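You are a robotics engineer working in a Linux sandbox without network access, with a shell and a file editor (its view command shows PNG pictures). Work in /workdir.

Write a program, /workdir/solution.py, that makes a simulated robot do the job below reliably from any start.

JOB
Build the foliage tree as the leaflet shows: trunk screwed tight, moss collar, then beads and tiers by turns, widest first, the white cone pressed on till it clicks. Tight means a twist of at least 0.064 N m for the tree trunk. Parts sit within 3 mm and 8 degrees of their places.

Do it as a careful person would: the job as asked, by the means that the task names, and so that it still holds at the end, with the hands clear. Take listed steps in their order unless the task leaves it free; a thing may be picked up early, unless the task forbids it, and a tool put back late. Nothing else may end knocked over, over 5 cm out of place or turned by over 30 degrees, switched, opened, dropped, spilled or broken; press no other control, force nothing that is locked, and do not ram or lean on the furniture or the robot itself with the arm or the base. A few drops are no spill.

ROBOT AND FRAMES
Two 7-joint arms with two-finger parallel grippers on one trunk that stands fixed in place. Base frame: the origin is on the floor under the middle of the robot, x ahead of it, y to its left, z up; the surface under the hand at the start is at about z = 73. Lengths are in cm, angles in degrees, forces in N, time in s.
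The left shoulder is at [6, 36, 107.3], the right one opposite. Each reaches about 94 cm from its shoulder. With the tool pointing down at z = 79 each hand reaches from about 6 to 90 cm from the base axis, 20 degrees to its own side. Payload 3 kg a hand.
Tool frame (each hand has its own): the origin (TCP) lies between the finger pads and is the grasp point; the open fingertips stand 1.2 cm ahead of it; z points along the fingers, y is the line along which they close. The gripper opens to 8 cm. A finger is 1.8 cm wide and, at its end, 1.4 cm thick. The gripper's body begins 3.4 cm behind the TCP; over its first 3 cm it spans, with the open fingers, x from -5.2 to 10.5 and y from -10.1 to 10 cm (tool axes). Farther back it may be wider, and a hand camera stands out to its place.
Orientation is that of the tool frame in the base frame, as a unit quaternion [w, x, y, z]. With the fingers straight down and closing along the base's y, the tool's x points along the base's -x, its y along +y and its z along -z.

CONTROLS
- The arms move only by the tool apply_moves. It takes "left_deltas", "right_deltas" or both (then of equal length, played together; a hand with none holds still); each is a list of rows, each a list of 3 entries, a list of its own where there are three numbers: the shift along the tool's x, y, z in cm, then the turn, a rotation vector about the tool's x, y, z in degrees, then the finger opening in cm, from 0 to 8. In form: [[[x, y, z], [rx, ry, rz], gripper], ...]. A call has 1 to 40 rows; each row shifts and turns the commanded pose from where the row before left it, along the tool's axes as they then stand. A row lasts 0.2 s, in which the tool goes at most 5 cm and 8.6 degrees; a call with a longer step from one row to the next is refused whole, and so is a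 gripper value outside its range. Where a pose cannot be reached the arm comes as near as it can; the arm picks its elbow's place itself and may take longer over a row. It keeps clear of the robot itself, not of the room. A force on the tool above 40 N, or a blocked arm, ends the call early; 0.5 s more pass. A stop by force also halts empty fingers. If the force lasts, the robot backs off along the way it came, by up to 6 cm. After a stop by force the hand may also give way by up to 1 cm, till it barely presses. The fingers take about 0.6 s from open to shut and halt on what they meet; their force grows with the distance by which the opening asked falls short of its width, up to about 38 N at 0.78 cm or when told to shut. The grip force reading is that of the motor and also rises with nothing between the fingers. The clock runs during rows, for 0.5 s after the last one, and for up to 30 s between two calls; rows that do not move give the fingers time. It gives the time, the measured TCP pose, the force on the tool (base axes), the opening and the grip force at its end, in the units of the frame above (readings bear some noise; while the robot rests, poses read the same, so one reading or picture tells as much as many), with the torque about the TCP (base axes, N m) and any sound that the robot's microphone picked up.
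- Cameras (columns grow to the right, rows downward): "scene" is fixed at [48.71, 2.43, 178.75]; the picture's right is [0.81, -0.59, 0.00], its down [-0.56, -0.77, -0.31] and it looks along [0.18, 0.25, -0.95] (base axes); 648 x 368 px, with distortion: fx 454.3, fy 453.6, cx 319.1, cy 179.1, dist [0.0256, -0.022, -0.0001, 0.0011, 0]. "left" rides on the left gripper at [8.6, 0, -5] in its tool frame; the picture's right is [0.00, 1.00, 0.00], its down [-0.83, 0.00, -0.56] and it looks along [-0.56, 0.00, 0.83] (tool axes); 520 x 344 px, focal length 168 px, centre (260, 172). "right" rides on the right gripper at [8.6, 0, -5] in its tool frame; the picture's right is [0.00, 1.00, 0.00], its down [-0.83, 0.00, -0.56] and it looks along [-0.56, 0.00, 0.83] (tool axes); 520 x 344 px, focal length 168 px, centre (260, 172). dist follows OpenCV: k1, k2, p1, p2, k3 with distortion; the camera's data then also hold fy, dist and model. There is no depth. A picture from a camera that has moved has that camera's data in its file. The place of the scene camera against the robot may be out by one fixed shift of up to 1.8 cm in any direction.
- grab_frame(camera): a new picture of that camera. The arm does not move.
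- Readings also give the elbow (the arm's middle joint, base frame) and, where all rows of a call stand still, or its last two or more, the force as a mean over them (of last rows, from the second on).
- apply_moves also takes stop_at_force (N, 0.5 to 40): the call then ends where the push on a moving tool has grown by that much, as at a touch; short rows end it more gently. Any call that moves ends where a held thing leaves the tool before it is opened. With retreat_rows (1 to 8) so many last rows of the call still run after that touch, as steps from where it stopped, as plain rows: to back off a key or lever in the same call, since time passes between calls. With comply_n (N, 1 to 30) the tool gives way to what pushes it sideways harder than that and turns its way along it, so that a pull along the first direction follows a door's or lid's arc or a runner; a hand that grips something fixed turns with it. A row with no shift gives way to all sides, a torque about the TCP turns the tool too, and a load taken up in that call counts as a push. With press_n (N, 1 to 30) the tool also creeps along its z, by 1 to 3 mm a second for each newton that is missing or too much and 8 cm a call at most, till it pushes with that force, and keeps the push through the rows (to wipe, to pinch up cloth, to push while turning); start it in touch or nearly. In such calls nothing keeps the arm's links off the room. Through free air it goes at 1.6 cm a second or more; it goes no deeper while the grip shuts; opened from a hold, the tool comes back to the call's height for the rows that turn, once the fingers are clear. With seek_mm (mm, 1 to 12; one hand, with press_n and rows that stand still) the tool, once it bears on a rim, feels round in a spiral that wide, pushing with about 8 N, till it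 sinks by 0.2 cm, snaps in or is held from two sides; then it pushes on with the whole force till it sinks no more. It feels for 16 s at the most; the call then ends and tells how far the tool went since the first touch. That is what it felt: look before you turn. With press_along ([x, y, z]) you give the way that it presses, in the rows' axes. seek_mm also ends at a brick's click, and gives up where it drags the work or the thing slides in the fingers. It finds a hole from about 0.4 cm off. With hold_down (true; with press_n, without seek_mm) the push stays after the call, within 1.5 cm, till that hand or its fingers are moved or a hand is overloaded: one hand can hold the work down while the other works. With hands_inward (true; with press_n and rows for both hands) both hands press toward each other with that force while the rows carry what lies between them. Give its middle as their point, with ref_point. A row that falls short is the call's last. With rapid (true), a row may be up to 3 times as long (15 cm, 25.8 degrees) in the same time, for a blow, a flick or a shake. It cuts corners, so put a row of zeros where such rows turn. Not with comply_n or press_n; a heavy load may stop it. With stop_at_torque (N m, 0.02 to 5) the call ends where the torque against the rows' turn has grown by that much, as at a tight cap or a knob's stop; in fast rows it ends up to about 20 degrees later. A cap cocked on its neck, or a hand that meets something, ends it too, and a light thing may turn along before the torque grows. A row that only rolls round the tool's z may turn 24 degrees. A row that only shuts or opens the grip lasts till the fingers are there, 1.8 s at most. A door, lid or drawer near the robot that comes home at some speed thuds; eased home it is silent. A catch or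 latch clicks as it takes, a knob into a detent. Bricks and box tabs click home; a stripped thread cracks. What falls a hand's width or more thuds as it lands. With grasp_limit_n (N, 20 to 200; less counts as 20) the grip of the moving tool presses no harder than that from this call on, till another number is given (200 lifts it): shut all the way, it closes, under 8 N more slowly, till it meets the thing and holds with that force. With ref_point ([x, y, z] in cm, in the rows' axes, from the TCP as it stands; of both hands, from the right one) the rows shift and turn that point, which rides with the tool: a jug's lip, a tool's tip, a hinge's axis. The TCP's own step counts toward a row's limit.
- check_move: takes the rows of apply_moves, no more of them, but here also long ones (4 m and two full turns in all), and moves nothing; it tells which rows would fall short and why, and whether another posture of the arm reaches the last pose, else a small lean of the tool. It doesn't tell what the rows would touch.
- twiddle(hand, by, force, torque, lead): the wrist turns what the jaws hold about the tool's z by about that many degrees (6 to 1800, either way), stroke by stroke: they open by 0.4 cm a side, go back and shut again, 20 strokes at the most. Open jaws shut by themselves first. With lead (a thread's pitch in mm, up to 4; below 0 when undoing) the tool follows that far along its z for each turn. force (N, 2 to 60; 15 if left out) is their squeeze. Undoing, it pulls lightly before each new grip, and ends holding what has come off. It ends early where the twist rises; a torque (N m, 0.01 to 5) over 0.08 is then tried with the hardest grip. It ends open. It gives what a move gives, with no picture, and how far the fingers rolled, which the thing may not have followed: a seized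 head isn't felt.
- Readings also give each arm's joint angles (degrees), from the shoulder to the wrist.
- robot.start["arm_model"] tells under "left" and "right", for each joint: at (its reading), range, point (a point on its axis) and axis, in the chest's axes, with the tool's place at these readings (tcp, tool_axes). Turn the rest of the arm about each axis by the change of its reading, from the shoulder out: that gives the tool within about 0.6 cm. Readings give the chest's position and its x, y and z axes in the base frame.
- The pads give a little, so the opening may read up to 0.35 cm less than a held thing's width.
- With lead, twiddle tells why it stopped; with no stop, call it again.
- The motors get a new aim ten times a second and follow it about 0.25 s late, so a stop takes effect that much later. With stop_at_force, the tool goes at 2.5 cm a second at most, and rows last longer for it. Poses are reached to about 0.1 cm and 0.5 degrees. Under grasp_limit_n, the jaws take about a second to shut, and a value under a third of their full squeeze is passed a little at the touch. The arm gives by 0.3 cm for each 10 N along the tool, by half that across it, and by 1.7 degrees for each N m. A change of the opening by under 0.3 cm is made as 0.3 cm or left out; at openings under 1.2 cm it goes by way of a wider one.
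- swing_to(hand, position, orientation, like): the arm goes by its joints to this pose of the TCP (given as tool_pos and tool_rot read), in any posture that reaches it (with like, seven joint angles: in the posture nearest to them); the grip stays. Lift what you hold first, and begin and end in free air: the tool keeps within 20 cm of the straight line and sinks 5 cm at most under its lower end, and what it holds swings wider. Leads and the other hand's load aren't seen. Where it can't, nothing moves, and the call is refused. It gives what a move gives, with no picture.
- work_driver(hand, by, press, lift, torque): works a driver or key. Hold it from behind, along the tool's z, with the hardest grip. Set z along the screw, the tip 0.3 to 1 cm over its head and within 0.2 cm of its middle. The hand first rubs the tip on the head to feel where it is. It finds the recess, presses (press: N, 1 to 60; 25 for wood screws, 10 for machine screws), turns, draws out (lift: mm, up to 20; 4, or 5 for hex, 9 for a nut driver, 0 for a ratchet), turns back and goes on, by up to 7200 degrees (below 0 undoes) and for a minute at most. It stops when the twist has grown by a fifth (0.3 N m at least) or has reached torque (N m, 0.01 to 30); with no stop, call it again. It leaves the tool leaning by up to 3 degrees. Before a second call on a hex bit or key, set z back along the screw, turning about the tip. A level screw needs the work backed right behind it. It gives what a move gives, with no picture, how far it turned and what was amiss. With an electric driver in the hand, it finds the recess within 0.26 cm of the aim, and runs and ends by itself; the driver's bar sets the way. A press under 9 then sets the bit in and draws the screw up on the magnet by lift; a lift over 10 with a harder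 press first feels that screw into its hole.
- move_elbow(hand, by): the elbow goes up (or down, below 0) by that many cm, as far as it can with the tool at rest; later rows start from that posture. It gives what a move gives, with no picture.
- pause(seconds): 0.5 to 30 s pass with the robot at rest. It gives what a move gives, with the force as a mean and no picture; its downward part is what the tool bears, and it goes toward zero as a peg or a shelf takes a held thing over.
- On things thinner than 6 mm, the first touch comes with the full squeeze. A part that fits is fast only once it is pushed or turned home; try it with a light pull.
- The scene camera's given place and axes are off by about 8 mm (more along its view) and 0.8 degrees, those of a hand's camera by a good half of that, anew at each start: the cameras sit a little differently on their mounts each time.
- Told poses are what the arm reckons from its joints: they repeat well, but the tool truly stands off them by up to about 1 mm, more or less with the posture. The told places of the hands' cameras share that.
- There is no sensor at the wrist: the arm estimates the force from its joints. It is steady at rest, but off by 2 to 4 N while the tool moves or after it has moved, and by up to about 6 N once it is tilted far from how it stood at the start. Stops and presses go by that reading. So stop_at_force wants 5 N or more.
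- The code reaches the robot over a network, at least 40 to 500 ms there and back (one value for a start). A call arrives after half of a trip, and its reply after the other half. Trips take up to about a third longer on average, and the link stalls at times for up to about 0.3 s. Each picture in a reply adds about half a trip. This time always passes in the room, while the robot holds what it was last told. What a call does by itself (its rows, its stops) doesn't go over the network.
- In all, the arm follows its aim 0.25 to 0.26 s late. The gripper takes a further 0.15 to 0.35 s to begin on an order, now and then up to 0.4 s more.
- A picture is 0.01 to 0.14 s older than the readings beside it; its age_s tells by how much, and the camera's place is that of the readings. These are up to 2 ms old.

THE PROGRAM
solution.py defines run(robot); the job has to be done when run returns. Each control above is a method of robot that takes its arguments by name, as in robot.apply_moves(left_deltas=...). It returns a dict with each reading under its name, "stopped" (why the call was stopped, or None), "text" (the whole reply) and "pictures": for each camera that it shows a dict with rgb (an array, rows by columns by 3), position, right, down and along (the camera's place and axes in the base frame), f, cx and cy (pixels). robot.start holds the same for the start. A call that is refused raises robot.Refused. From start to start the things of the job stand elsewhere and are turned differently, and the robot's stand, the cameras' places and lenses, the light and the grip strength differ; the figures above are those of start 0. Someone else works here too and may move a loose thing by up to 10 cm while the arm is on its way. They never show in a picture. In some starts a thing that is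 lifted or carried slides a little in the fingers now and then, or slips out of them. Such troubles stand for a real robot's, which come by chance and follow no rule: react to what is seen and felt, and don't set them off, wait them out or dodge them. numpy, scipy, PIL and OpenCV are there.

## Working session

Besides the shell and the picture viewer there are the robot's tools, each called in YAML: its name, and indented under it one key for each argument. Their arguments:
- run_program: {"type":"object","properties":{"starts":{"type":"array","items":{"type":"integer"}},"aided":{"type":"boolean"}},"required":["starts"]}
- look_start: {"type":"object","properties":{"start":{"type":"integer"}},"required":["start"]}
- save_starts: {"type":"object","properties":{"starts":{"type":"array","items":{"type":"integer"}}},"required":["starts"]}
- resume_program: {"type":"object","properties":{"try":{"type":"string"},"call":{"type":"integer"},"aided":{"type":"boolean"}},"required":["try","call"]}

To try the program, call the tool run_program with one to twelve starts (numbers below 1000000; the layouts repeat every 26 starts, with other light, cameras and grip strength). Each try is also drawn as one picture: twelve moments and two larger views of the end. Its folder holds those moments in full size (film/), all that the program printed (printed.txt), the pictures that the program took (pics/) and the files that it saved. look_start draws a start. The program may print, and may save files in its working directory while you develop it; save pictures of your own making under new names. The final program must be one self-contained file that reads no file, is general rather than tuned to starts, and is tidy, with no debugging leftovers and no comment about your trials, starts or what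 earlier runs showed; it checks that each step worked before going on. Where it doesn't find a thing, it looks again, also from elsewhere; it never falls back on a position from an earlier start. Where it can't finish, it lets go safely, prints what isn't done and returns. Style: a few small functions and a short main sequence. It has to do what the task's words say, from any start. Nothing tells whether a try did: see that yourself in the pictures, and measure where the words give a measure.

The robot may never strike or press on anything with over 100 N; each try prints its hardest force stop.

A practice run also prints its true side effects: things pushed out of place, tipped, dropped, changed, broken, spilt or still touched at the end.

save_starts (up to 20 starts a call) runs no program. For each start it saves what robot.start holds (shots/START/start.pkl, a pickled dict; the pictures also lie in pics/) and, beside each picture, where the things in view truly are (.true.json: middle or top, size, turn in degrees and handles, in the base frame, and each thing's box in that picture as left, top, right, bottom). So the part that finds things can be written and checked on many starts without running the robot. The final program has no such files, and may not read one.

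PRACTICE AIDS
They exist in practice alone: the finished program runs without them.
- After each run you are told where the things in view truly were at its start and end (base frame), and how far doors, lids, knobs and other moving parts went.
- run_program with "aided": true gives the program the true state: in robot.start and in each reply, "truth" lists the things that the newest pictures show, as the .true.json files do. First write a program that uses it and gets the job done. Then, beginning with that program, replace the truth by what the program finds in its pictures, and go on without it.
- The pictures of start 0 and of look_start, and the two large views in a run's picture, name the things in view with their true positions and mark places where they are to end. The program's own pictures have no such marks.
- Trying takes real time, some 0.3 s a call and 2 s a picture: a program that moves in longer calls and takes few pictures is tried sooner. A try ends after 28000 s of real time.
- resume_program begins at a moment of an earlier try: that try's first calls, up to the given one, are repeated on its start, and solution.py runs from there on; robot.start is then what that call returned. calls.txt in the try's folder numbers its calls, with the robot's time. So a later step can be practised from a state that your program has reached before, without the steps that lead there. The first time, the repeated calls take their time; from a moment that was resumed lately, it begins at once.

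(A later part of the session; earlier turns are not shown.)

```bash
cd /workdir; ls; ls src dev runs; cat build.sh; cat src/a_head.py src/b_vision.py
```

```text
build.sh
dev
pics
runs
shots
solution.py
src
start0
dev:
aided.py
c1.py
c2.py
c3.py
c4.py
c5.py
c6.py
c7.py
c8.py
collect.py
debug.py
e1.py
e2.py
e3.py
e4.py
e5.py
e6.py
kin.py
lib0.py
logs.py
mont.py
motion.py
mounts.pkl
ov.py
ov2.py
plan0.py
plan1.py
v1.py
vis0.py
vis1.py
vis2.py

runs:
002_start1
004_start1
005_start1
006_start1
007_start4
008_start1
009_start1
010_start101
010_start102
010_start103
011_start101
011_start102
011_start103
011_start104
011_start105
011_start106
011_start107
011_start108
011_start109
011_start110
011_start111
011_start112

src:
a_head.py
b_vision.py
c_motion.py
d_job.py
z_debug.py
#!/bin/bash
cd /workdir; cat src/[a-d]_*.py $1 $2 > solution.py; python -m py_compile solution.py; rm -rf __pycache__; wc -l solution.py
"""Builds the foliage tree with the left arm, guided by that hand's camera. Lengths in cm, angles in degrees."""
from collections import namedtuple

import cv2
import numpy as np
from scipy.optimize import least_squares
from scipy.spatial.transform import Rotation
from scipy.stats import qmc

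UP = np.array([0.0, 0.0, 1.0])
LEVEL = np.eye(3)[:2]


class Setback(Exception):
    """A step that went wrong; a fresh look at the board may mend it."""


def require(condition, complaint):
    if not condition:
        raise Setback(complaint)


def unit(vector):
    return vector / np.linalg.norm(vector)


def bearing(vector):
    return np.degrees(np.arctan2(vector[1], vector[0]))


def apart(a, b):
    """Distance seen from above."""
    return np.linalg.norm(a[..., :2] - b[..., :2], axis=-1)


# ------------------------------------------------------------------------------------------------------------ the kit

# All parts are round. rest: how high the foot (of a tier, its hub's) stands over the board; width: between the
# fingers; tips: the fingertips' level over the foot; profile: (radius, level) along the part's surface.
Kind = namedtuple("Kind", "name colours radius height rest width tips profile")


def drum(radius, height, bevel):
    return (0, 0), (radius - bevel, 0), (radius, bevel), (radius, height - bevel), (radius - bevel, height), (0, height)


def tier(name, colour, radius, rest):
    return Kind(name + " tier", (colour,), radius, 1.4, rest, 3.0, 0.8, ((1.4, 1.33), (0.9, 1.33), (0.9, 0.4)))


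BASE = Kind("base", ("grey",), 5.6, 4.0, 0, 11.2, 0, drum(5.6, 4.0, 0.1))
TRUNK = Kind("trunk", ("brown",), 0.8, 15.2, 0, 1.6, 11.4,
             ((0, 0), (0.8, 0), (0.8, 13.85), (0.65, 14), (0.36, 14), (0.36, 15.1), (0.26, 15.2), (0, 15.2)))
TIP = TRUNK._replace(profile=((0.8, 11.5),) + TRUNK.profile[2:])
COLLAR = Kind("moss collar", ("lime",), 2.7, 1.0, 0, 5.4, 0.2, drum(2.7, 1.0, 0.17))
BEAD = Kind("bead", ("brown",), 1.3, 1.2, 0, 2.6, 0.2, drum(1.3, 1.2, 0.17))
TIERS = (tier("widest", "green", 7.5, 0.9), tier("wide", "teal", 6.4, 0.3), tier("middle", "green", 5.3, 0.9),
         tier("narrow", "teal", 4.3, 0.3), tier("narrowest", "green", 3.3, 0.8))
CONE = Kind("white cone", ("gold", "grey"), 1.05, 4.2, 0, 2.1, 0.2,
            ((0, 0), (0.95, 0), (1.05, 0.1), (1.05, 1.35), (0.5, 1.4), (0.9, 2), (1.05, 2.6), (0.7, 3.7), (0, 4.2)))
ORDER = (TRUNK, COLLAR) + tuple(kind for each in TIERS for kind in (BEAD, each)) + (CONE,)
BOARD_TOP, HOLDER, STUD, SHOULDER = 74.1, 3.0, 1.4, 14.0  # first guess at the board's level; heights of the rest


class Part(namedtuple("Part", "kind ends")):
    """A part with the middles of its foot and top."""

    foot = property(lambda self: self.ends[0])
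    axis = property(lambda self: unit(self.ends[1] - self.ends[0]))
    stands = property(lambda self: self.axis[2] > 0.7)

    @classmethod
    def at(cls, kind, foot, axis=UP):
        return cls(kind, foot + np.outer([0, kind.height], axis))

    def columns(self):
        """Upright cylinders (x, y, radius, top) that cover it."""
        if self.stands:
            return [(*self.foot[:2], self.kind.radius, self.ends[1, 2])]
        return [(x, y, self.kind.radius, z + self.kind.radius) for x, y, z in np.linspace(*self.ends, 8)]


# ------------------------------------------------------------------------------------------------------------- vision

# Tones (see View) less that of the board's wood.
COLOURS = {"wood": (0, 0, 0.02), "shade": (0.06, 0.05, -0.3), "table": (1.05, 0.49, -0.16), "lime": (1, -0.4, -0.03),
           "green": (0.8, 0, -0.32), "teal": (1.5, 0.2, -0.12), "grey": (0.36, 0.22, -0.08),
           "brown": (-0.35, 0, -0.42), "gold": (-0.45, -0.5, -0.26)}
WOOD = np.array([-0.36, -0.28, 2.58])
PITCH = 0.25
SCATTER = np.r_[np.zeros((1, 6)), 2 * qmc.Halton(6, scramble=False).random(1200) - 1]


class View:
    """A picture of the hand camera, as tones (greenness, blueness, brightness), with the tool pose it was taken at."""

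    def __init__(self, picture, pos, rot, mount):
        red, green, blue = np.log(cv2.GaussianBlur(picture["rgb"].astype(np.float32), (0, 0), 0.6) + 12).T
        self.tone = np.ascontiguousarray(np.array([3 * (green - red), blue - green, green / 2]).T)
        self.focal, self.centre = picture["f"], np.array([picture["cx"], picture["cy"]]) - 0.5
        self.pos, self.rot = pos, rot
        self.remount(mount)
        self.open = np.ones(self.tone.shape[:2], np.float32)
        self.open[int(self.project(pos + rot @ [1.3, 0, 1.6])[1]):] = 0  # the fingers

    def remount(self, mount):
        """Set the camera's place and turn (a rotation vector) in the tool frame."""
        self.eye, self.axes = self.pos + self.rot @ mount[:3], self.rot @ Rotation.from_rotvec(mount[3:]).as_matrix()

    def project(self, points):
        seen = (points - self.eye) @ self.axes
        return (self.focal * seen[..., :2] / seen[..., 2:].clip(0.1) + self.centre).astype(np.float32)

    def read(self, image, points):
        return cv2.remap(image, self.project(points), None, cv2.INTER_LINEAR)

    def hide(self, x, y, radius, top, floor):
        turn = np.linspace(0, 2 * np.pi, 16)
        rims = [np.c_[x + radius * np.cos(turn), y + radius * np.sin(turn), np.full(16, z)] for z in (floor, top)]
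        cv2.fillConvexPoly(self.open, cv2.convexHull(self.project(np.concatenate(rims)).astype(np.int32)), 0)

    def name_colours(self, wood):
        self.colour = np.argmin([np.sum((self.tone - wood - tone) ** 2, 2) for tone in COLOURS.values()], 0)

    def shows(self, colours):
        return np.isin(self.colour, [list(COLOURS).index(name) for name in colours]) * self.open


def chart(middle, reach, level):
    """A level grid of points."""
    x, y = np.meshgrid(*(np.arange(m - r, m + r, PITCH) for m, r in zip(middle[:2], reach)))
    return np.dstack([x, y, np.full_like(x, level)])


def likeness(views, kind, grid, span=0.0, heading=0.0):
    """For each grid point: the share of the kind's colours on a disc (drawn out by span), less that around it."""
    radius = max(0.92 * kind.radius, 0.8)
    x, y = (chart((0, 0), [span + radius + 2] * 2, 0)[1:, 1:, :2] @ attitude(heading, 0)[:2, :2]).T
    out = np.hypot((np.abs(x) - span).clip(0), y).T - radius
    found = sum(view.read(view.shows(kind.colours), grid) for view in views)
    seen = sum(view.read(view.open, grid) for view in views) + 0.1
    inside, around = (cv2.filter2D(found, -1, np.float32(area)) / cv2.filter2D(seen, -1, np.float32(area))
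                      for area in (out < 0, (out > 0.3) & (out < 1.6)))
    return inside - around


def strokes(part, eye):
    """The part's outline as seen from eye, in short strokes: offsets from its axis, levels (0 to 1) and weights."""
    height = (eye - part.foot) @ part.axis
    out = eye - part.foot - height * part.axis
    profile, along = np.array(part.kind.profile, float), np.linspace(0, 1, 7)
    rise = np.diff(profile, axis=0)
    # A band of the surface faces the eye where swing * cos(angle) + lift > 0.
    swing, lift = rise[:, 1] * np.linalg.norm(out), -rise[:, 0] * (height - profile[:-1, 1]) - rise[:, 1] * profile[:-1, 0]
    lines, weights = [], []
    for i, (radius, level) in enumerate(profile[:-1]):
        for angle in (np.arange(8 if i else 0)[:, None] + along) * np.pi / 4:
            before, after = swing[i - 1:i + 1, None] * np.cos(angle[1:] - np.pi / 48) + lift[i - 1:i + 1, None] > 0
            lines.append(np.broadcast_arrays(radius, level, angle))
            weights.append(((before | after) if part.kind in TIERS else (before ^ after)) * radius * np.pi / 4)
        pieces = int(1 + np.hypot(*rise[i]) / 2) if swing[i] > abs(lift[i]) else 0
        for share in (np.arange(pieces)[:, None] + along) / max(pieces, 1):
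            for side in (-1, 1):
                lines.append([*(profile[i] + share[:, None] * rise[i]).T, np.full(7, side * np.arccos(-lift[i] / swing[i]))])
                weights.append(np.full(6, np.hypot(*rise[i]) / pieces))
    shown = np.sum(weights, 1) > 0
    radius, level, angle = np.array(lines)[shown].transpose(1, 0, 2)[..., None]
    offsets = radius * (np.cos(angle) * unit(out) + np.sin(angle) * np.cross(part.axis, unit(out)))
    return offsets, level / part.kind.height, np.array(weights)[shown] / np.sum(weights)


def contrast(view, part, tries, gap):
    """How strongly the tone changes across the outline, with the part's ends at each of the tries."""
    offsets, levels, weights = strokes(part, view.eye)
    run = np.diff(view.project(part.foot + levels * (part.ends[1] - part.foot) + offsets), axis=1).reshape(-1, 2)
    across = np.float32(gap * run[:, ::-1] * [1, -1] / (np.linalg.norm(run, axis=1, keepdims=True) + 1e-6))
    offsets, levels = ((a[:, 1:] + a[:, :-1]).reshape(-1, a.shape[2]) / 2 for a in (offsets, levels))
    pixels = view.project(tries[:, :1] + levels * (tries[:, 1:] - tries[:, :1]) + offsets)
    one, other = (cv2.remap(view.tone, pixels + side * across, None, cv2.INTER_LINEAR, borderMode=cv2.BORDER_REPLICATE)
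                  for side in (1, -1))
    step = (one - other).reshape(len(tries), *weights.shape, 3)
    step *= weights[..., None] / np.sqrt(np.linalg.norm(step, axis=3, keepdims=True) + 1e-3)
    return np.linalg.norm(step.sum(2), axis=2).sum(1)


def fit(views, part, shifts=(), tilts=(), pivot=0.5):
    """Move the part within the shifts and tilts (of its top against its foot) till its outline lies on the views' edges."""
    ways = np.array([np.outer([1, 1], way) for way in shifts] + [np.outer([-pivot, 1 - pivot], way) for way in tilts])
    for spread, gap, count in ((1, 2.2, 300 * len(ways)), (0.3, 1.5, 400), (0.1, 1.5, 200), (0.03, 1.5, 200)):
        tries = part.ends + spread * np.tensordot(SCATTER[:count, :len(ways)], ways, 1)
        score = np.mean([contrast(view, part, tries, gap) for view in views], 0)
        part = Part(part.kind, tries[score.argmax()])
    return part, score.max()


def solve_mount(views, target, mount):
    """The camera's true mount, from views of one part whose level is known, and how far the views disagree."""
    told = mount
    for reach in (1.2, 0.3, 0.15):
        seen = []
        for view in views:
            found, score = fit([view], target, [*(reach * LEVEL), reach / 2 * unit(view.eye - target.foot)])
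            require(score > 0.4, f"the {target.kind.name} has gone from its place")
            seen.append((found.ends.mean(0) - view.eye) @ view.axes)

        def misfit(guess):
            for view in views:
                view.remount(guess[:6])
            due = np.array([(np.r_[guess[6:], target.ends[:, 2].mean()] - view.eye) @ view.axes for view in views])
            range_due, range_seen = (np.linalg.norm(points, axis=1, keepdims=True) for points in (due, seen))
            return np.r_[np.ravel(due / range_due - seen / range_seen) / 0.002, np.log(range_due / range_seen)[:, 0] / 0.01,
                         (guess[:6] - told) / np.repeat([0.5, 0.008], 3)]

        best = least_squares(misfit, np.r_[mount, target.foot[:2]], loss="soft_l1").x
        mount, target, worst = best[:6], Part.at(target.kind, np.r_[best[6:], target.foot[2]]), np.abs(misfit(best)).max()
    return mount, worst
```

```bash
cd /workdir; cat src/c_motion.py src/z_debug.py
```

```text
# ------------------------------------------------------------------------------------------------------------- motion

# Balls that cover the arm. Forearm: along it from the wrist, sideways, radius. Hand: tool x, y, z, radius.
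FOREARM = np.array([(0, 0, 5.6), (0, 4, 5.6), (0, 7.5, 5.6), (-5, 9.5, 3.5), (-9, 9, 3.5), (-13, 8.5, 3.5),
                    (-18, 5, 5), (-22, 0, 6), (-28, 0, 6), (-34, 0, 6)], float)
HAND = np.array([(0, 0, -24.5, 4.8), (0, 0, -20.7, 5), (0, 0, -16, 4.8), (0, 0, -13.5, 4.8), (0, 6.5, -13.5, 2.5),
                 (9.6, 0, -6.6, 2.2), (6, 0, -8.2, 1.5)]
                + [(0, y, z, r) for y in (-8, -5, -2, 2, 5, 8) for z, r in ((-5.7, 2.6), (-8, 3.2))])
YAWS = np.arange(-180, 180, 12.0)

# One of several tool poses offered: which, the room it leaves, the pose, and the joint angles high above it.
Stance = namedtuple("Stance", "index room pos rot posture")


def attitude(yaw, lean):
    """Tool axes for fingers down, the camera on the side yaw + 180, the hand leaning away from the camera's side."""
    angles = np.stack(np.broadcast_arrays(yaw, lean), -1)
    return Rotation.from_euler("ZY", angles, degrees=True).as_matrix() @ np.diag([-1.0, 1.0, -1.0])


def tip_drop(rot):
    """How far the lowest edge of the fingertips lies under the TCP."""
    return 1.2 * np.abs(rot[..., 2, 2]) + 0.9 * np.abs(rot[..., 2, 0])


class Arm:
    """One arm: its readings, its kinematics and its moves in the base frame."""

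    pos = property(lambda self: np.array(self.state[self.side + "_tool_pos"]))
    rot = property(lambda self: Rotation.from_quat(np.roll(self.state[self.side + "_tool_rot"], -1)).as_matrix())
    gap = property(lambda self: self.state[self.side + "_finger_gap"])
    joints = property(lambda self: np.array(self.state[self.side + "_joint angles"]))

    def __init__(self, robot, side):
        self.robot, self.side, self.state, self.opening = robot, side, robot.start, 8.0
        model, camera = robot.start["arm_model"][side], robot.start["pictures"][side]
        chest, axes = np.array(robot.start["chest position"]), np.array(robot.start["chest axes"])
        self.pivots, self.tcp0 = np.array(model["point"]) @ axes + chest, np.array(model["tcp"]) @ axes + chest
        self.axes0, self.rot0 = np.array(model["axis"]) @ axes, (np.array(model["tool_axes"]) @ axes).T
        self.joints0, self.limits = np.array(model["at"]), np.array(model["range"])
        self.shoulder = self.pivots[1]
        turn = Rotation.from_matrix(self.rot.T @ np.transpose([camera[axis] for axis in ("right", "down", "along")]))
        self.mount = np.r_[(camera["position"] - self.pos) @ self.rot, turn.as_rotvec()]

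    def forward(self, joints):
        """Joint pivots and axes, TCP and tool axes for many postures."""
        rot, shift, pivots, axes = np.tile(np.eye(3), (len(joints), 1, 1)), 0.0, [], []
        for pivot, axis, angle in zip(self.pivots, self.axes0, np.radians(joints - self.joints0).T):
            pivots.append(rot @ pivot + shift)
            axes.append(rot @ axis)
            rot = rot @ Rotation.from_rotvec(angle[:, None] * axis).as_matrix()
            shift = pivots[-1] - rot @ pivot
        return np.stack(pivots, 1), np.stack(axes, 1), rot @ self.tcp0 + shift, rot @ self.rot0

    def inverse(self, pos, rot, joints):
        """Postures near 'joints' for many poses, and how far each stays from the joint limits."""
        joints, mid = joints.copy(), self.limits[6].mean()
        for _ in range(16):
            pivots, axes, at, turned = self.forward(joints)
            miss = np.c_[(pos - at) / 20, Rotation.from_matrix(rot @ turned.swapaxes(1, 2)).as_rotvec()]
            jac = np.concatenate([np.cross(axes, at[:, None] - pivots) / 20, axes], 2)
            step = (jac @ np.linalg.solve(jac.swapaxes(1, 2) @ jac + 0.002 * np.eye(6), miss[..., None]))[..., 0]
            joints += np.degrees(step / np.maximum(1, 2 * np.abs(step).max(1, keepdims=True)))
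            joints[:, 3] = joints[:, 3].clip(30, 170)
            joints[:, 6] = (joints[:, 6] - mid + 180) % 360 - 180 + mid
        spare = np.minimum(joints - self.limits[:, 0], self.limits[:, 1] - joints).min(1)
        spare = np.minimum(spare, 1.5 * (joints[:, 3] - 33))
        return joints, np.where(np.linalg.norm(miss, axis=1) < 0.005, spare, -99)

    def clearance(self, joints, opening, columns, floor, wall):
        """The least gap between the arm and the columns (x, y, radius, top), the floor and the wall (a plane)."""
        pivots, axes, pos, rot = self.forward(joints)
        along = axes[:, 4] * np.sign(np.sum(axes[:, 4] * (pivots[:, 4] - pivots[:, 3]), 1))[:, None]
        fingers = [(0, s * (opening / 2 + y), z, r) for s in (-1, 1) for y, z, r in ((0.7, 0, 1), (1.6, -2.2, 1.2))]
        hand, columns = np.r_[HAND, fingers], np.array(columns)
        balls = np.concatenate([pivots[:, None, 4] + FOREARM[:, :2] @ np.stack([along, -axes[:, 5]], 1),
                                pos[:, None] + hand[:, :3] @ rot.swapaxes(1, 2)], 1)
        out, over = apart(balls[:, :, None], columns) - columns[:, 2], balls[:, :, None, 2] - columns[:, 3]
        gap = (np.hypot(out.clip(0), over.clip(0)) + np.maximum(out, over).clip(None, 0)).min(2)
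        gap[:, :-4] = np.minimum(gap[:, :-4], balls[:, :-4, 2] - floor + 1)
        gap = np.minimum(gap, balls @ wall[:3] + wall[3]) - np.r_[FOREARM[:, 2], hand[:, 3]]
        return np.minimum(gap[:, :-4].min(1), 1 + 3 * gap[:, -4:].min(1))  # the fingers need less room

    def plan(self, places, rots, cost, high, opening, *room):
        """The tool poses that the arm can come down to from the level 'high', as stances, best first."""
        index, elbow = np.repeat(np.arange(len(rots)), 3), np.tile([-35, 0, 35], len(rots))
        pos, rot, sense = places[index], rots[index], self.axes0[0, 2]
        heading, seed = bearing((pos - self.shoulder).T), np.tile([0.0, 45, 0, 90, 0, 40, 0], (len(index), 1))
        seed[:, 0], seed[:, 2] = sense * heading - 0.7 * elbow, elbow
        seed[:, 6] = sense * (heading + 90 - bearing(rot[:, :, 1].T))
        low, spare_low = self.inverse(pos, rot, seed)
        above, spare = self.inverse(np.c_[pos[:, :2], np.full(len(pos), high)], rot, low)
        spare, gap = np.minimum(spare, spare_low), self.clearance(low, opening, *room)
        score = (np.minimum(gap, 3) + 0.1 * np.minimum(gap, 5) + 0.04 * np.minimum(spare, 25) - cost[index]
                 - 0.008 * np.abs(low[:, 2]) - 0.001 * np.abs(above - self.joints).max(1))
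        return [Stance(index[i], gap[i], pos[i], rot[i], above[i]) for i in np.argsort(-score) if spare[i] > 8 and gap[i] > 0.8]

    def rows(self, rows, **options):
        self.state = self.robot.apply_moves(**{self.side + "_deltas": rows}, **options)
        return self.state["stopped"]

    def move(self, pos, rot=None, step=3.5, **options):
        """Go straight to a pose, 'step' cm a row. Returns why it stopped short, or None."""
        start, shift = self.rot, pos - self.pos
        turn = Rotation.from_matrix(start.T @ (start if rot is None else rot)).as_rotvec()
        n = int(max(1, np.ceil(np.linalg.norm(shift) / step), np.ceil(np.degrees(np.linalg.norm(turn)) / 7)))
        rows = [[((start @ Rotation.from_rotvec(turn * i / n).as_matrix()).T @ shift / n).tolist(),
                 np.degrees(turn / n).tolist(), float(self.opening)] for i in range(n)]
        return next(filter(None, (self.rows(rows[i:i + 40], **options) for i in range(0, n, 40))), None)

    def go(self, pos, rot=None):
        """A move through free air."""
        require(not self.move(pos, rot), self.state["stopped"])

    def feel(self, drop, step=0.25, force=6):
        """Go down slowly till the hand or its load touches."""
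        return self.move(self.pos - drop * UP, step=step, stop_at_force=force)

    def rest(self):
        self.state = self.robot.pause(seconds=0.5)

    def settle(self, pos, rot, point=np.zeros(3)):
        """Bring a point of the tool to pos as exactly as the arm can."""
        for turn in (rot, None, None):
            self.go(pos - (self.rot if turn is None else turn) @ point, turn)
            self.rest()
            if apart(self.pos + self.rot @ point, pos) < 0.05:
                break

    def swing(self, stance, high):
        """Rise to the level 'high' and go over to above the stance."""
        if self.pos[2] < high - 1:
            self.go(np.r_[self.pos[:2], high])
        self.state = self.robot.swing_to(hand=self.side, position=[*stance.pos[:2].tolist(), float(high)], like=stance.posture.tolist(),
                                         orientation=np.roll(Rotation.from_matrix(stance.rot).as_quat(), 1).tolist())
        require(not self.state["stopped"], self.state["stopped"])

    def grip(self, opening):
        self.opening = min(opening, 8)
        self.rows([[[0, 0, 0], [0, 0, 0], float(self.opening)]])

    def look(self):
        self.rest()
        return View(self.robot.grab_frame(camera=self.side)["pictures"][self.side], self.pos, self.rot, self.mount)




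# ---------------------------------------------------------------- development logging
import pickle as _pickle, sys as _sys, time as _time, traceback as _tb
np.set_printoptions(precision=2, suppress=True, linewidth=200)
_LINES = []
_NAMES = {"moss collar": "moss collar", "spacer bead": "bead", "white cone topper": "white cone", "tree trunk": "trunk", "concrete tree base": "base",
          **{k + " tier": k + " tier" for k in ("widest", "wide", "middle", "narrow", "narrowest")}}
def note(*a):
    _LINES.append(' '.join(map(str, a)))
def _where():
    f = _sys._getframe(2); out = []
    while f:
        n = f.f_code.co_name
        if n in vars(Job) and n != 'advance' or n == 'solve_mount': out.append(n)
        f = f.f_back
    return '/'.join(out[::-1])
class Logged:
    def __init__(s, robot):
        s.r = robot; s.start = robot.start; s.Refused = robot.Refused; s.last = robot.start; s.log = []; s.n = 0; s.fits = []
        s.truth = robot.start.get('truth')
    def __getattr__(s, name):
        def f(**kw):
            s.n += 1
            try: r = getattr(s.r, name)(**kw)
            except s.Refused as e:
                note(f'  #{s.n} {name} REFUSED {e}'); raise
            if r.get('truth') is not None: s.truth = r['truth']
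            if name == 'grab_frame':
                p = r['pictures'][kw['camera']]
                s.log.append(dict(n=s.n, tag=_where(), cam=kw['camera'], done=JOB.done, mount=JOB.arm.mount, floor=JOB.floor, held=JOB.held and (JOB.held.kind.name, JOB.held.ends),
                                  pic={k: (cv2.imencode('.png', v)[1] if k == 'rgb' else v) for k, v in p.items()},
                                  state={k: v for k, v in s.last.items() if k not in ('pictures', 'truth', 'text', 'arm_model')}, truth=r.get('truth')))
            elif name != 'check_move':
                s.last = r
                extra = [l for l in r['text'].split('\n') if not l.startswith(('left', 'right', 'chest', 'clock', 'truth', 'stops so far'))]
                h = 'right' if 'right_deltas' in kw or kw.get('hand') == 'right' else 'left'
                note(f"  #{s.n} {r['clock']:.0f}s {name[:5]} {_where()[-24:]} {r[h+'_tool_pos']} gap {r[h+'_finger_gap']} F {r[h+'_force']} q {[round(a) for a in r[h+'_joint angles']]}", ' | '.join(e[:70] for e in extra))
            return r
        return f
    def save(s):
        open('notes.txt', 'w').write('\n'.join(_LINES) + '\n')
        _pickle.dump(dict(log=s.log, fits=s.fits, start={k: v for k, v in s.start.items() if k != 'pictures'}), open('log.pkl', 'wb'))
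def _true(kind, near):
    c = [t for t in LOG.truth or [] if _NAMES.get(t['name']) == kind.name]
    if not c: return ''
    t = min(c, key=lambda t: np.linalg.norm(np.array(t['centre']) - near.ends.mean(0)))
    return f"err {(near.ends.mean(0) - t['centre'])[:2]} top {near.ends[:, 2].max() - t['foot_top_z'][1]:.2f} tilt {t['tilt']}"
_fit = fit
def fit(views, part, *a, **k):
    p, sc = _fit(views, part, *a, **k); w = _where()
    if 'solve_mount' not in w:
        note(f'FIT {w} {p.kind.name} pic{len(LOG.log) - 1} score {sc:.2f} foot {p.foot} moved {p.foot - part.foot} axis {p.axis}', _true(p.kind, p))
        LOG.fits.append(dict(tag=w, pic=len(LOG.log) - 1, views=len(views), kind=p.kind.name, start=part.ends, ends=p.ends, score=sc))
    return p, sc
_solve = solve_mount
def solve_mount(views, target, mount):
    m, w = _solve(views, target, mount); note('MOUNT', m[:3], np.degrees(m[3:] - mount[3:]), 'worst %.1f' % w, 'floor %.2f' % target.foot[2]); return m, w
def _wrap(name, after=None):
    old = getattr(Job, name)
    def new(self, *a, **k):
        r = old(self, *a, **k)
        if after: after(self, a, r)
        return r
    setattr(Job, name, new)
_init = Job.__init__
def _new_init(self, robot):
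    global JOB
    JOB = self; _init(self, robot)
Job.__init__ = _new_init
_wrap('spot', lambda j, a, r: _SPOTS.append(f'{a[0].name[:9]}({r[0][0]:.1f},{r[0][1]:.1f}):{r[2]:.2f}'))
_SPOTS = []
_wrap('survey', lambda j, a, r: (note(f'SURVEY done={j.done} pic{len(LOG.log) - 1}', *_SPOTS), _SPOTS.clear()))
_wrap('find_board', lambda j, a, r: note('BOARD', j.middle, j.half, j.ahead, j.wood))
_wrap('choose', lambda j, a, r: note('CHOOSE', a[0].kind.name, a[0].foot, '->', a[1].foot, r and f'room {r.room:.1f} z {r.rot[:, 2]} q {r.posture.round()}'))
_wrap('lower', lambda j, a, r: note('LOWERED', a[0].kind.name, j.load.foot, 'goal', a[0].foot))
_print = print
def print(*a):
    note('PRINT', *a); _print(f'[{LOG.n}]', *a)
_run = run
def run(robot):
    global LOG
    LOG = Logged(robot); t = _time.process_time()
    try: _run(LOG)
    except Exception: note(_tb.format_exc()); raise
    finally: note('CPU', _time.process_time() - t); LOG.save()
```

```bash
cd /workdir; cat src/d_job.py
```

```text
# ------------------------------------------------------------------------------------------------------------ the job

AROUND = [np.zeros(2)] + [r * np.array([np.cos(a), np.sin(a)]) for r, n in ((0.16, 6), (0.32, 9))
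                          for a in np.linspace(0, 2 * np.pi, n, endpoint=False)]


def grips(part):
    """The TCP places and tool axes that hold the part, and a cost for each."""
    kind = part.kind
    if part.stands:
        yaws, leans, point = YAWS, np.arange(-10, 41, 10), part.foot + kind.tips * part.axis
    else:
        yaws, leans = bearing(part.axis) + np.array([0, 180, -30, 30, 150, 210]), np.arange(-30, 51, 10)
        point = part.foot + min(kind.tips + 1.5, kind.height - 0.6) * part.axis - min(kind.radius - 0.2, 0.8) * UP
    yaw, lean = (a.ravel() for a in np.meshgrid(yaws, leans))
    rots = attitude(yaw, lean)
    cost = 0.025 * np.abs(lean - (0 if kind is TRUNK else 15)) + 2 * np.abs(part.axis @ rots)[:, 1] * (not part.stands)
    return point + tip_drop(rots)[:, None] * UP, rots, cost


def in_tool(part, pos, rot):
    return Part(part.kind, (part.ends - pos) @ rot)


class Job:
    """What is known of the board and the parts, and the steps of the work."""

    high = property(lambda self: self.floor + 29)
    seat = property(lambda self: self.tree(self.done + 1)[-1])
    load = property(lambda self: Part(self.held.kind, self.arm.pos + self.held.ends @ self.arm.rot.T))
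    holding = property(lambda self: self.held is not None and self.arm.gap > 0.6 * self.held.kind.width)

    def __init__(self, robot):
        self.robot, self.arm, self.done = robot, Arm(robot, "left"), 0
        self.floor, self.wall, self.ahead = BOARD_TOP, np.array([0, 0, 0, 99]), np.array([1.0, 0, 0])
        self.middle = self.half = self.wood = self.base = self.holder = self.held = self.source = None
        self.views, self.loose, self.fixed, self.calibrated = [], [], [(0, 0, 0, 0)], False

    def tree(self, count):
        """The base and the first 'count' parts at their places."""
        parts, level = [Part.at(BASE, np.r_[self.base, self.floor])], self.floor + BASE.height
        for kind in ORDER[:count]:
            parts.append(Part.at(kind, np.r_[self.base, level]))
            level += kind.height * (kind is not TRUNK)
        return parts

    def plan(self, places, rots, cost, opening, things):
        columns = self.fixed + [column for thing in things for column in thing.columns()]
        return self.arm.plan(places, rots, cost, self.high, opening, columns, self.floor, self.wall)

    def others(self, part, built=None):
        return [other for other in self.loose if other is not part] + self.tree(self.done if built is None else built)

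    # Looking

    def hover(self, pos, lean, things=()):
        """Bring the empty hand to pos, the fingers pointing down and away from the robot."""
        rots = attitude(YAWS, lean)
        stances = self.plan(np.tile(pos, (len(rots), 1)), rots, -4 * rots[:, :, 2] @ self.ahead / np.sin(np.radians(lean)), 8, things)
        require(stances, "the arm can't get to where it would look from")
        self.arm.swing(stances[0], self.high)

    def look_down(self, middle):
        self.hover(np.r_[middle[:2], self.high] - 14 * self.ahead, 30)
        return self.arm.look()

    def look_twice(self):
        """Two views, from left and right of where the hand is."""
        pos, rot, views = self.arm.pos, self.arm.rot, []
        for side in (-4, 4):
            self.arm.go(pos + side * rot[:, 1], rot)
            views.append(self.arm.look())
        return views

    def find_board(self):
        """The board is the largest patch of light wood; the leaflet stands behind it and leans back."""
        for aim in self.arm.shoulder + [(66, -10, 0), (66, -45, 0), (60, 25, 0)]:
            for _ in range(3):
                view, grid = self.look_down(aim), chart(aim, (40, 60), self.floor)
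                tone = view.read(view.tone, grid)
                wood = (np.linalg.norm((tone - WOOD) * [1, 1, 0.3], axis=2) < 0.33) & (view.read(view.open, grid) > 0.9)
                count, patches = cv2.connectedComponents(cv2.morphologyEx(np.uint8(wood), cv2.MORPH_OPEN, np.ones((5, 5))))
                patch = patches == 1 + np.argmax(np.bincount(patches.ravel(), minlength=2)[1:])
                if patch.sum() * PITCH ** 2 < 400:
                    break
                corners = cv2.boxPoints(cv2.minAreaRect(np.float32(grid[patch][:, :2])))
                short, long = sorted(np.diff(corners[:3], axis=0), key=np.linalg.norm)
                self.middle, self.half = np.r_[corners.mean(0), 0], np.linalg.norm([short, long], axis=1) / 2
                self.ahead, self.wood = np.r_[unit(short) * np.sign(short[0]), 0], np.median(tone[patch], 0)
                if apart(aim, self.middle) < 4:
                    normal = 0.45 * UP - 0.89 * self.ahead
                    self.wall = np.r_[normal, -normal @ (self.middle + (self.half[0] + 2) * self.ahead + (self.floor - 1) * UP)]
                    return
                aim = self.middle
        self.middle = None
        raise Setback("the board is not in sight")

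    def margin(self, points):
        """How far inside the board's edge the points lie."""
        return np.min(self.half - np.abs((points - self.middle) @ np.c_[self.ahead, np.cross(UP, self.ahead)]), -1)

    def spot(self, kind, level, span=0.0):
        """The likeliest place for a thing of this kind (lying, with span) in the overhead views, its heading and its likeness."""
        grid = chart(self.middle, np.abs(np.c_[self.ahead, np.cross(UP, self.ahead)][:2]) @ self.half + 10, self.floor + level)
        doubt = 0.1 * (self.margin(grid) < 0) + sum(apart(grid, other.foot) < 2 for other in self.loose)
        headings = np.arange(0, 180 if span else 1, 10)
        score = np.array([likeness(self.views, kind, grid, span, heading) - doubt for heading in headings])
        i, row, column = np.unravel_index(score.argmax(), score.shape)
        return np.r_[grid[row, column, :2], self.floor], headings[i], score.max()

    def hide(self, columns):
        for view in self.views:
            for column in columns:
                view.hide(*column, self.floor)

    def survey(self):
        """Look over the whole board for the tree and the parts that are still loose."""
        along = 0.55 * self.half[1] * np.cross(UP, self.ahead)
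        self.views, self.loose = [self.look_down(self.middle + side * along) for side in (0, 1, -1)], []
        for view in self.views:
            view.name_colours(self.wood)
        crowned = TIERS[0] in ORDER[:self.done]
        foot, _, score = self.spot(TIERS[0]._replace(colours=("green", "teal")), 6.5) if crowned else self.spot(BASE, 2.5)
        require(score > 0.4, "the tree's base is not in sight")
        if self.base is None or apart(foot, self.base) > 1.5:
            self.base = foot[:2]
        self.hide([column for part in self.tree(self.done) for column in part.columns()] + self.fixed[1:])
        if not self.done:
            self.find_trunk()
        for kind in sorted(ORDER[max(1, self.done):], key=lambda kind: -kind.radius):
            foot, _, score = self.spot(kind, 0.55 * (kind.rest + kind.height))
            if score > 0.35:
                self.loose.append(Part.at(kind, foot + kind.rest * UP))
                self.hide([(*foot[:2], 1.2, self.floor + 2)] if kind in TIERS else [])

    def find_trunk(self):
        foot, _, upright = self.spot(TRUNK, 11)
        middle, heading, lying = self.spot(TRUNK, TRUNK.radius, span=7)
        require(max(upright, lying) > 0.35, "the trunk is not in sight")
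        if upright > lying:
            trunk = Part.at(TRUNK, foot + (BASE.height + 0.4) * UP * (apart(foot, self.base) < 2))
            if self.holder is None:
                self.holder, self.fixed = foot, self.fixed + [(*foot[:2], 3, self.floor + HOLDER)]
        else:
            axis = -attitude(heading, 0)[:, 0]
            trunk = Part.at(TRUNK, middle + TRUNK.radius * UP - TRUNK.height / 2 * axis, axis)
        self.loose.append(trunk)
        self.hide([(x, y, radius + 0.4, top) for x, y, radius, top in trunk.columns() + self.fixed[1:]])

    def examine(self, part):
        """How a loose part stands or lies, from the overhead views."""
        kind, shifts = part.kind, [*LEVEL, 1.5 * UP]
        if not part.stands:
            found = [fit(self.views, Part(kind, ends), shifts, 2 * np.eye(3)) for ends in (part.ends, part.ends[::-1])]
        else:
            found = [fit(self.views, part, shifts)]
        if kind in (BEAD, CONE) and found[0][1] < 0.45:
            for axis in attitude(np.arange(0, 360, 30), 0)[:, :, 0]:
                lying = Part.at(kind, part.foot + kind.radius * UP - kind.height / 2 * axis, axis)
                found.append(fit(self.views, lying, shifts, [kind.height / 3 * np.cross(UP, axis)]))
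        best = max(found, key=lambda each: each[1])[0]
        raised = best.foot[2] - part.foot[2]
        best = Part(kind, best.ends - raised * UP * (best.stands and abs(raised) < 0.6))
        self.loose = [best if other is part else other for other in self.loose]
        return best

    def calibrate(self):
        """Feel the board's level beside the collar, and find the camera's mount from views of it from two sides."""
        collar = next((part for part in self.loose if part.kind is COLLAR), None)
        require(collar, "the moss collar is not in sight")
        things = [Part(part.kind._replace(radius=part.kind.radius + 5 * (part.kind is TRUNK)), part.ends) for part in self.others(collar)]
        collar = fit(self.views, collar, [*(1.5 * LEVEL), 3 * UP])[0]
        places, rots, _ = grips(collar)
        stances = self.plan(places, rots, 3 * np.abs(rots[:, 2, 0]), 8, things)
        opposite = [stance for stance in stances if stance.rot[:, 1] @ stances[0].rot[:, 1] < -0.9]
        require(opposite, "there is no room to look round the moss collar")
        views = []
        for stance in (stances[0], opposite[0]):
            self.arm.swing(stance, self.high)
            for side, rise in ((0, 16), (-5, 7), (5, 7), (0, 3)):
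                self.arm.go(stance.pos + side * stance.rot[:, 1] + rise * UP, stance.rot)
                views.append(self.arm.look())
        require(self.arm.feel(5, step=0.15), "the fingers did not find the board")
        self.arm.rest()
        floor = self.arm.pos[2] - tip_drop(self.arm.rot)
        self.arm.go(self.arm.pos + 5 * UP)
        mount, worst = solve_mount(views, Part.at(COLLAR, np.r_[collar.foot[:2], floor]), self.arm.mount)
        require(worst < 6, "the views of the moss collar disagree")
        self.arm.mount, self.floor, self.calibrated = mount, floor, True

    def sight_tree(self):
        """Measure where the trunk stands. Returns the two views of the tree."""
        tip = Part(TIP, self.tree(1)[1].ends)
        self.hover(tip.ends[1] + 4 * UP, 15, self.others(None))
        self.arm.go(tip.ends[1] + 4 * UP)
        views = self.look_twice()
        tip, score = fit(views, tip, 1.2 * LEVEL)
        require(score > 0.45, "the trunk is not standing on the base")
        self.base = tip.foot[:2]
        return views

    # Handling

    def deliveries(self, held, rot, goal, things):
        """The stances that bring a part, held with the tool axes rot, to its goal."""
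        if goal.stands:
            yaws, rot = YAWS, Rotation.align_vectors(UP, rot @ held.axis)[0].as_matrix() @ rot
        else:
            yaws = bearing(goal.axis) - bearing(rot @ held.axis) + np.array([-20, 0, 20])
        rots = Rotation.from_rotvec(np.outer(yaws, UP), degrees=True).as_matrix() @ rot
        return self.plan(goal.foot - rots @ held.foot, rots, np.zeros(len(rots)), held.kind.width + 1.2, things)

    def choose(self, part, goal, things):
        """A stance in which to take the part so that it can be brought to its goal, or None."""
        for stance in self.plan(*grips(part), part.kind.width + 1.6, self.others(part))[:40:3]:
            held = in_tool(part, stance.pos, stance.rot)
            righted = goal.stands and not part.stands
            if not (righted and (abs(held.axis[1]) > 0.2 or held.axis[2] > 0.1)) and self.deliveries(held, stance.rot, goal, things):
                return stance

    def take(self, part, stance):
        """Look at the part from close by and grip it."""
        arm, kind = self.arm, part.kind
        arm.swing(stance, self.high)
        arm.go(stance.pos + (7 if kind is TRUNK else 4.5) * UP, stance.rot)
        views = self.look_twice() if kind is TRUNK and part.stands else [arm.look()]
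        part, score = fit(views, part, 0.8 * LEVEL, () if part.stands else [0.6 * np.cross(UP, part.axis)])
        require(score > 0.42, f"the {kind.name} has gone from its place")
        pos, rot = (each[stance.index] for each in grips(part)[:2])
        arm.opening = min(8, kind.width + 1.6)
        arm.settle(pos + (3 if kind is TRUNK else 1.2) * UP, rot)
        arm.feel(arm.pos[2] - pos[2], step=0.3)
        require(arm.pos[2] - pos[2] < 0.5, f"the fingers landed on something by the {kind.name}")
        arm.grip(0)
        require(-0.6 < arm.gap - kind.width < 0.3, f"the fingers missed the {kind.name}")
        self.source, self.held = part, Part(kind, in_tool(part, arm.pos, arm.rot).ends * [1, 0, 1])

    def carry(self, goal, level, things):
        """Bring the held part's foot over its goal, to the level given."""
        stances = self.deliveries(self.held, self.arm.rot, goal, things)
        require(stances, f"the {goal.kind.name} can't be brought to its place")
        self.arm.swing(stances[0], self.high)
        self.arm.go(stances[0].pos + (level - goal.foot[2]) * UP, stances[0].rot)

    def check_hold(self):
        """See how the held part has slid or tipped in the fingers. Returns the view."""
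        view, load = self.arm.look(), self.load
        tilts = LEVEL if load.kind is TRUNK else ()
        load, score = fit([view], Part(load.kind, load.ends - 0.5 * UP), [0.9 * UP], tilts, pivot=0.83)
        require(score > 0.3, f"the {load.kind.name} sits badly in the fingers")
        self.held = in_tool(load, self.arm.pos, self.arm.rot)
        return view

    def lower(self, goal, rim, passed):
        """Lower the held part from over a rim to its goal, feeling round till its foot gets under the level 'passed'."""
        rot, level = Rotation.align_vectors(goal.axis, self.load.axis)[0].as_matrix() @ self.arm.rot, rim + 0.6
        for offset in AROUND:
            self.arm.settle(np.r_[goal.foot[:2] + offset, level], rot, self.held.foot)
            self.arm.feel(level - goal.foot[2], step=0.2)
            require(self.holding, f"the {goal.kind.name} slipped out")
            if self.load.foot[2] < passed:
                return
            level = self.load.foot[2] + 0.4
        raise Setback(f"the {goal.kind.name} does not go on")

    def release(self):
        """Let go, rise clear and open wide."""
        self.arm.grip(self.held.kind.width + 1.4 if self.held else max(self.arm.opening, self.arm.gap + 1.4))
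        self.held = None
        self.arm.move(np.r_[self.arm.pos[:2], min(self.high, self.arm.pos[2] + 6)])
        self.arm.opening = 8

    def set_down(self, goal):
        """Put the held part on the board, or the trunk into its holder."""
        level = goal.foot[2]
        self.carry(goal, level + HOLDER + 1.5, self.others(None)[:0] + self.tree(self.done))
        if goal.kind is TRUNK and goal.stands:
            self.lower(goal, level + HOLDER + 0.5, level + 1.5)
        else:
            self.arm.feel(HOLDER + 1.7)
        self.release()

    def free_places(self, part):
        """Places on the board, well clear of the tree and all else, those nearest the shoulder first."""
        grid = chart(self.middle, (50, 50), self.floor)[::6, ::6].reshape(-1, 3)
        size = part.kind.radius if part.stands else part.kind.height / 2
        columns = np.array(self.fixed + [column for other in self.others(part) for column in other.columns()])
        free = (apart(grid[:, None], columns) - columns[:, 2]).min(1) > size + 4
        grid = grid[free & (self.margin(grid) > size + 3) & (apart(grid, self.base) > size + 17)]
        return grid[np.argsort(apart(grid, self.arm.shoulder))]

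    def relocate(self, part):
        """Move a part to where it is easy to take; one that lies is turned with its top toward the arm."""
        kind = part.kind
        for place in self.free_places(part)[:40:4]:
            axis = UP if part.stands else unit((self.arm.shoulder - place) * [1, 1, 0])
            goal = Part.at(kind, place + (kind.rest * UP if part.stands else kind.radius * UP - kind.height / 2 * axis), axis)
            stance = self.choose(part, goal, self.others(part))
            if stance:
                self.take(part, stance)
                self.loose = [other for other in self.loose if other is not part]
                return self.set_down(goal)
        raise Setback(f"the {kind.name} is out of the hand's reach")

    def cramped(self):
        """A part that can be taken now, but hardly once the tree stands."""
        for part in self.loose:
            now, later = (self.plan(*grips(part), part.kind.width + 1.6, [other for other in self.others(part, built)
                          if not (built and other.kind is TRUNK and other in self.loose)]) for built in (0, len(ORDER) - 1))
            if part.kind is not TRUNK and now and not (later and later[0].room > 2):
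                return part

    # Building

    def advance(self):
        """Look over the board and do the next thing."""
        if self.middle is None:
            self.find_board()
        self.survey()
        if not self.calibrated:
            return self.calibrate()
        cramped = None if self.done else self.cramped()
        if cramped:
            return self.relocate(self.examine(cramped))
        seat, tip = self.seat, self.floor + BASE.height + TRUNK.height
        kind = seat.kind
        goal = Part.at(kind, np.r_[self.base, seat.foot[2] - 0.2 if kind in (TRUNK, CONE) else
                                   max(seat.foot[2] + 0.25, tip - 3.9 - kind.tips)])
        parts = sorted((part for part in self.loose if part.kind is kind), key=lambda part: apart(part.foot, self.base))
        require(parts, f"the {kind.name} is not in sight")
        for part in map(self.examine, parts):
            things = [other for other in self.others(part) if other.kind is not TRUNK]
            stance = self.choose(part, goal, things)
            if stance:
                self.take(part, stance)
                self.loose = [other for other in self.loose if other is not part]
                (self.mount_trunk if kind is TRUNK else self.mount_part)(goal, things)
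                self.done += 1
                return
        self.relocate(part)

    def mount_trunk(self, goal, things):
        """Stand the trunk on the stud and screw it tight."""
        arm, stud = self.arm, self.floor + BASE.height + STUD
        self.carry(goal, stud + 2.5, things)
        base, score = fit([self.check_hold()], self.tree(0)[0], 1.2 * LEVEL)
        require(score > 0.35, "the base has gone from its place")
        self.base = base.foot[:2]
        self.lower(Part.at(TRUNK, np.r_[self.base, goal.foot[2]]), stud, stud - 0.5)
        self.release()
        pos = np.r_[self.base, goal.foot[2] + 13.1]
        stance = self.plan(np.tile(pos, (len(YAWS), 1)), attitude(YAWS, 0), 0 * YAWS, 4, things)[0]
        arm.swing(stance, self.high)
        arm.settle(pos + 4 * UP, stance.rot)
        arm.settle(pos, stance.rot)
        for _ in range(4):
            arm.state = self.robot.twiddle(hand=arm.side, by=1800, force=15, torque=0.11, lead=1.25)
            if arm.state["stopped"]:
                break
        tight = "torque asked" in (arm.state["stopped"] or "")
        arm.opening = 8
        self.release()
        require(tight, "the trunk does not get tight")
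        self.sight_tree()

    def mount_part(self, goal, things):
        """Thread a ring onto the trunk and let it slide home, or press the cone on."""
        arm, kind, shoulder = self.arm, goal.kind, self.floor + BASE.height + SHOULDER
        pin = shoulder + TRUNK.height - SHOULDER
        self.carry(goal, pin + 2.5, things)
        self.check_hold()
        self.lower(goal, pin, shoulder + (0.6 if kind is CONE else -0.6))
        if kind is CONE:
            arm.feel(1.5, step=0.1, force=25)
            require("snap" in arm.state["text"], "the cone does not click")
        else:
            arm.look()
        self.release()
        if kind is not CONE:
            self.sight_tree()

    def recover(self):
        """Put back what the hand still holds, and get it free."""
        try:
            if self.holding:
                self.set_down(self.source)
        except (Setback, self.robot.Refused):
            self.arm.feel(self.arm.pos[2] - self.floor, step=0.5)
        self.release()


def run(robot):
    idle, job = Arm(robot, "right"), Job(robot)
    idle.move(idle.shoulder + [36, -6, 1])
    tries, complaint = 0, ""
    while job.done < len(ORDER) and tries < 12:
        done = job.done
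        try:
            job.advance()
        except (Setback, robot.Refused) as trouble:
            complaint = str(trouble)
            print("Setback:", complaint)
            job.recover()
        tries = 0 if job.done > done else tries + 1
    job.arm.move(np.r_[job.arm.pos[:2], job.high + 4])
    job.arm.move(job.arm.shoulder + [42, 6, 1])
    left = ", ".join(kind.name for kind in ORDER[job.done:])
    print(f"Not done ({complaint}): {left}." if left else "The tree is built.")
```

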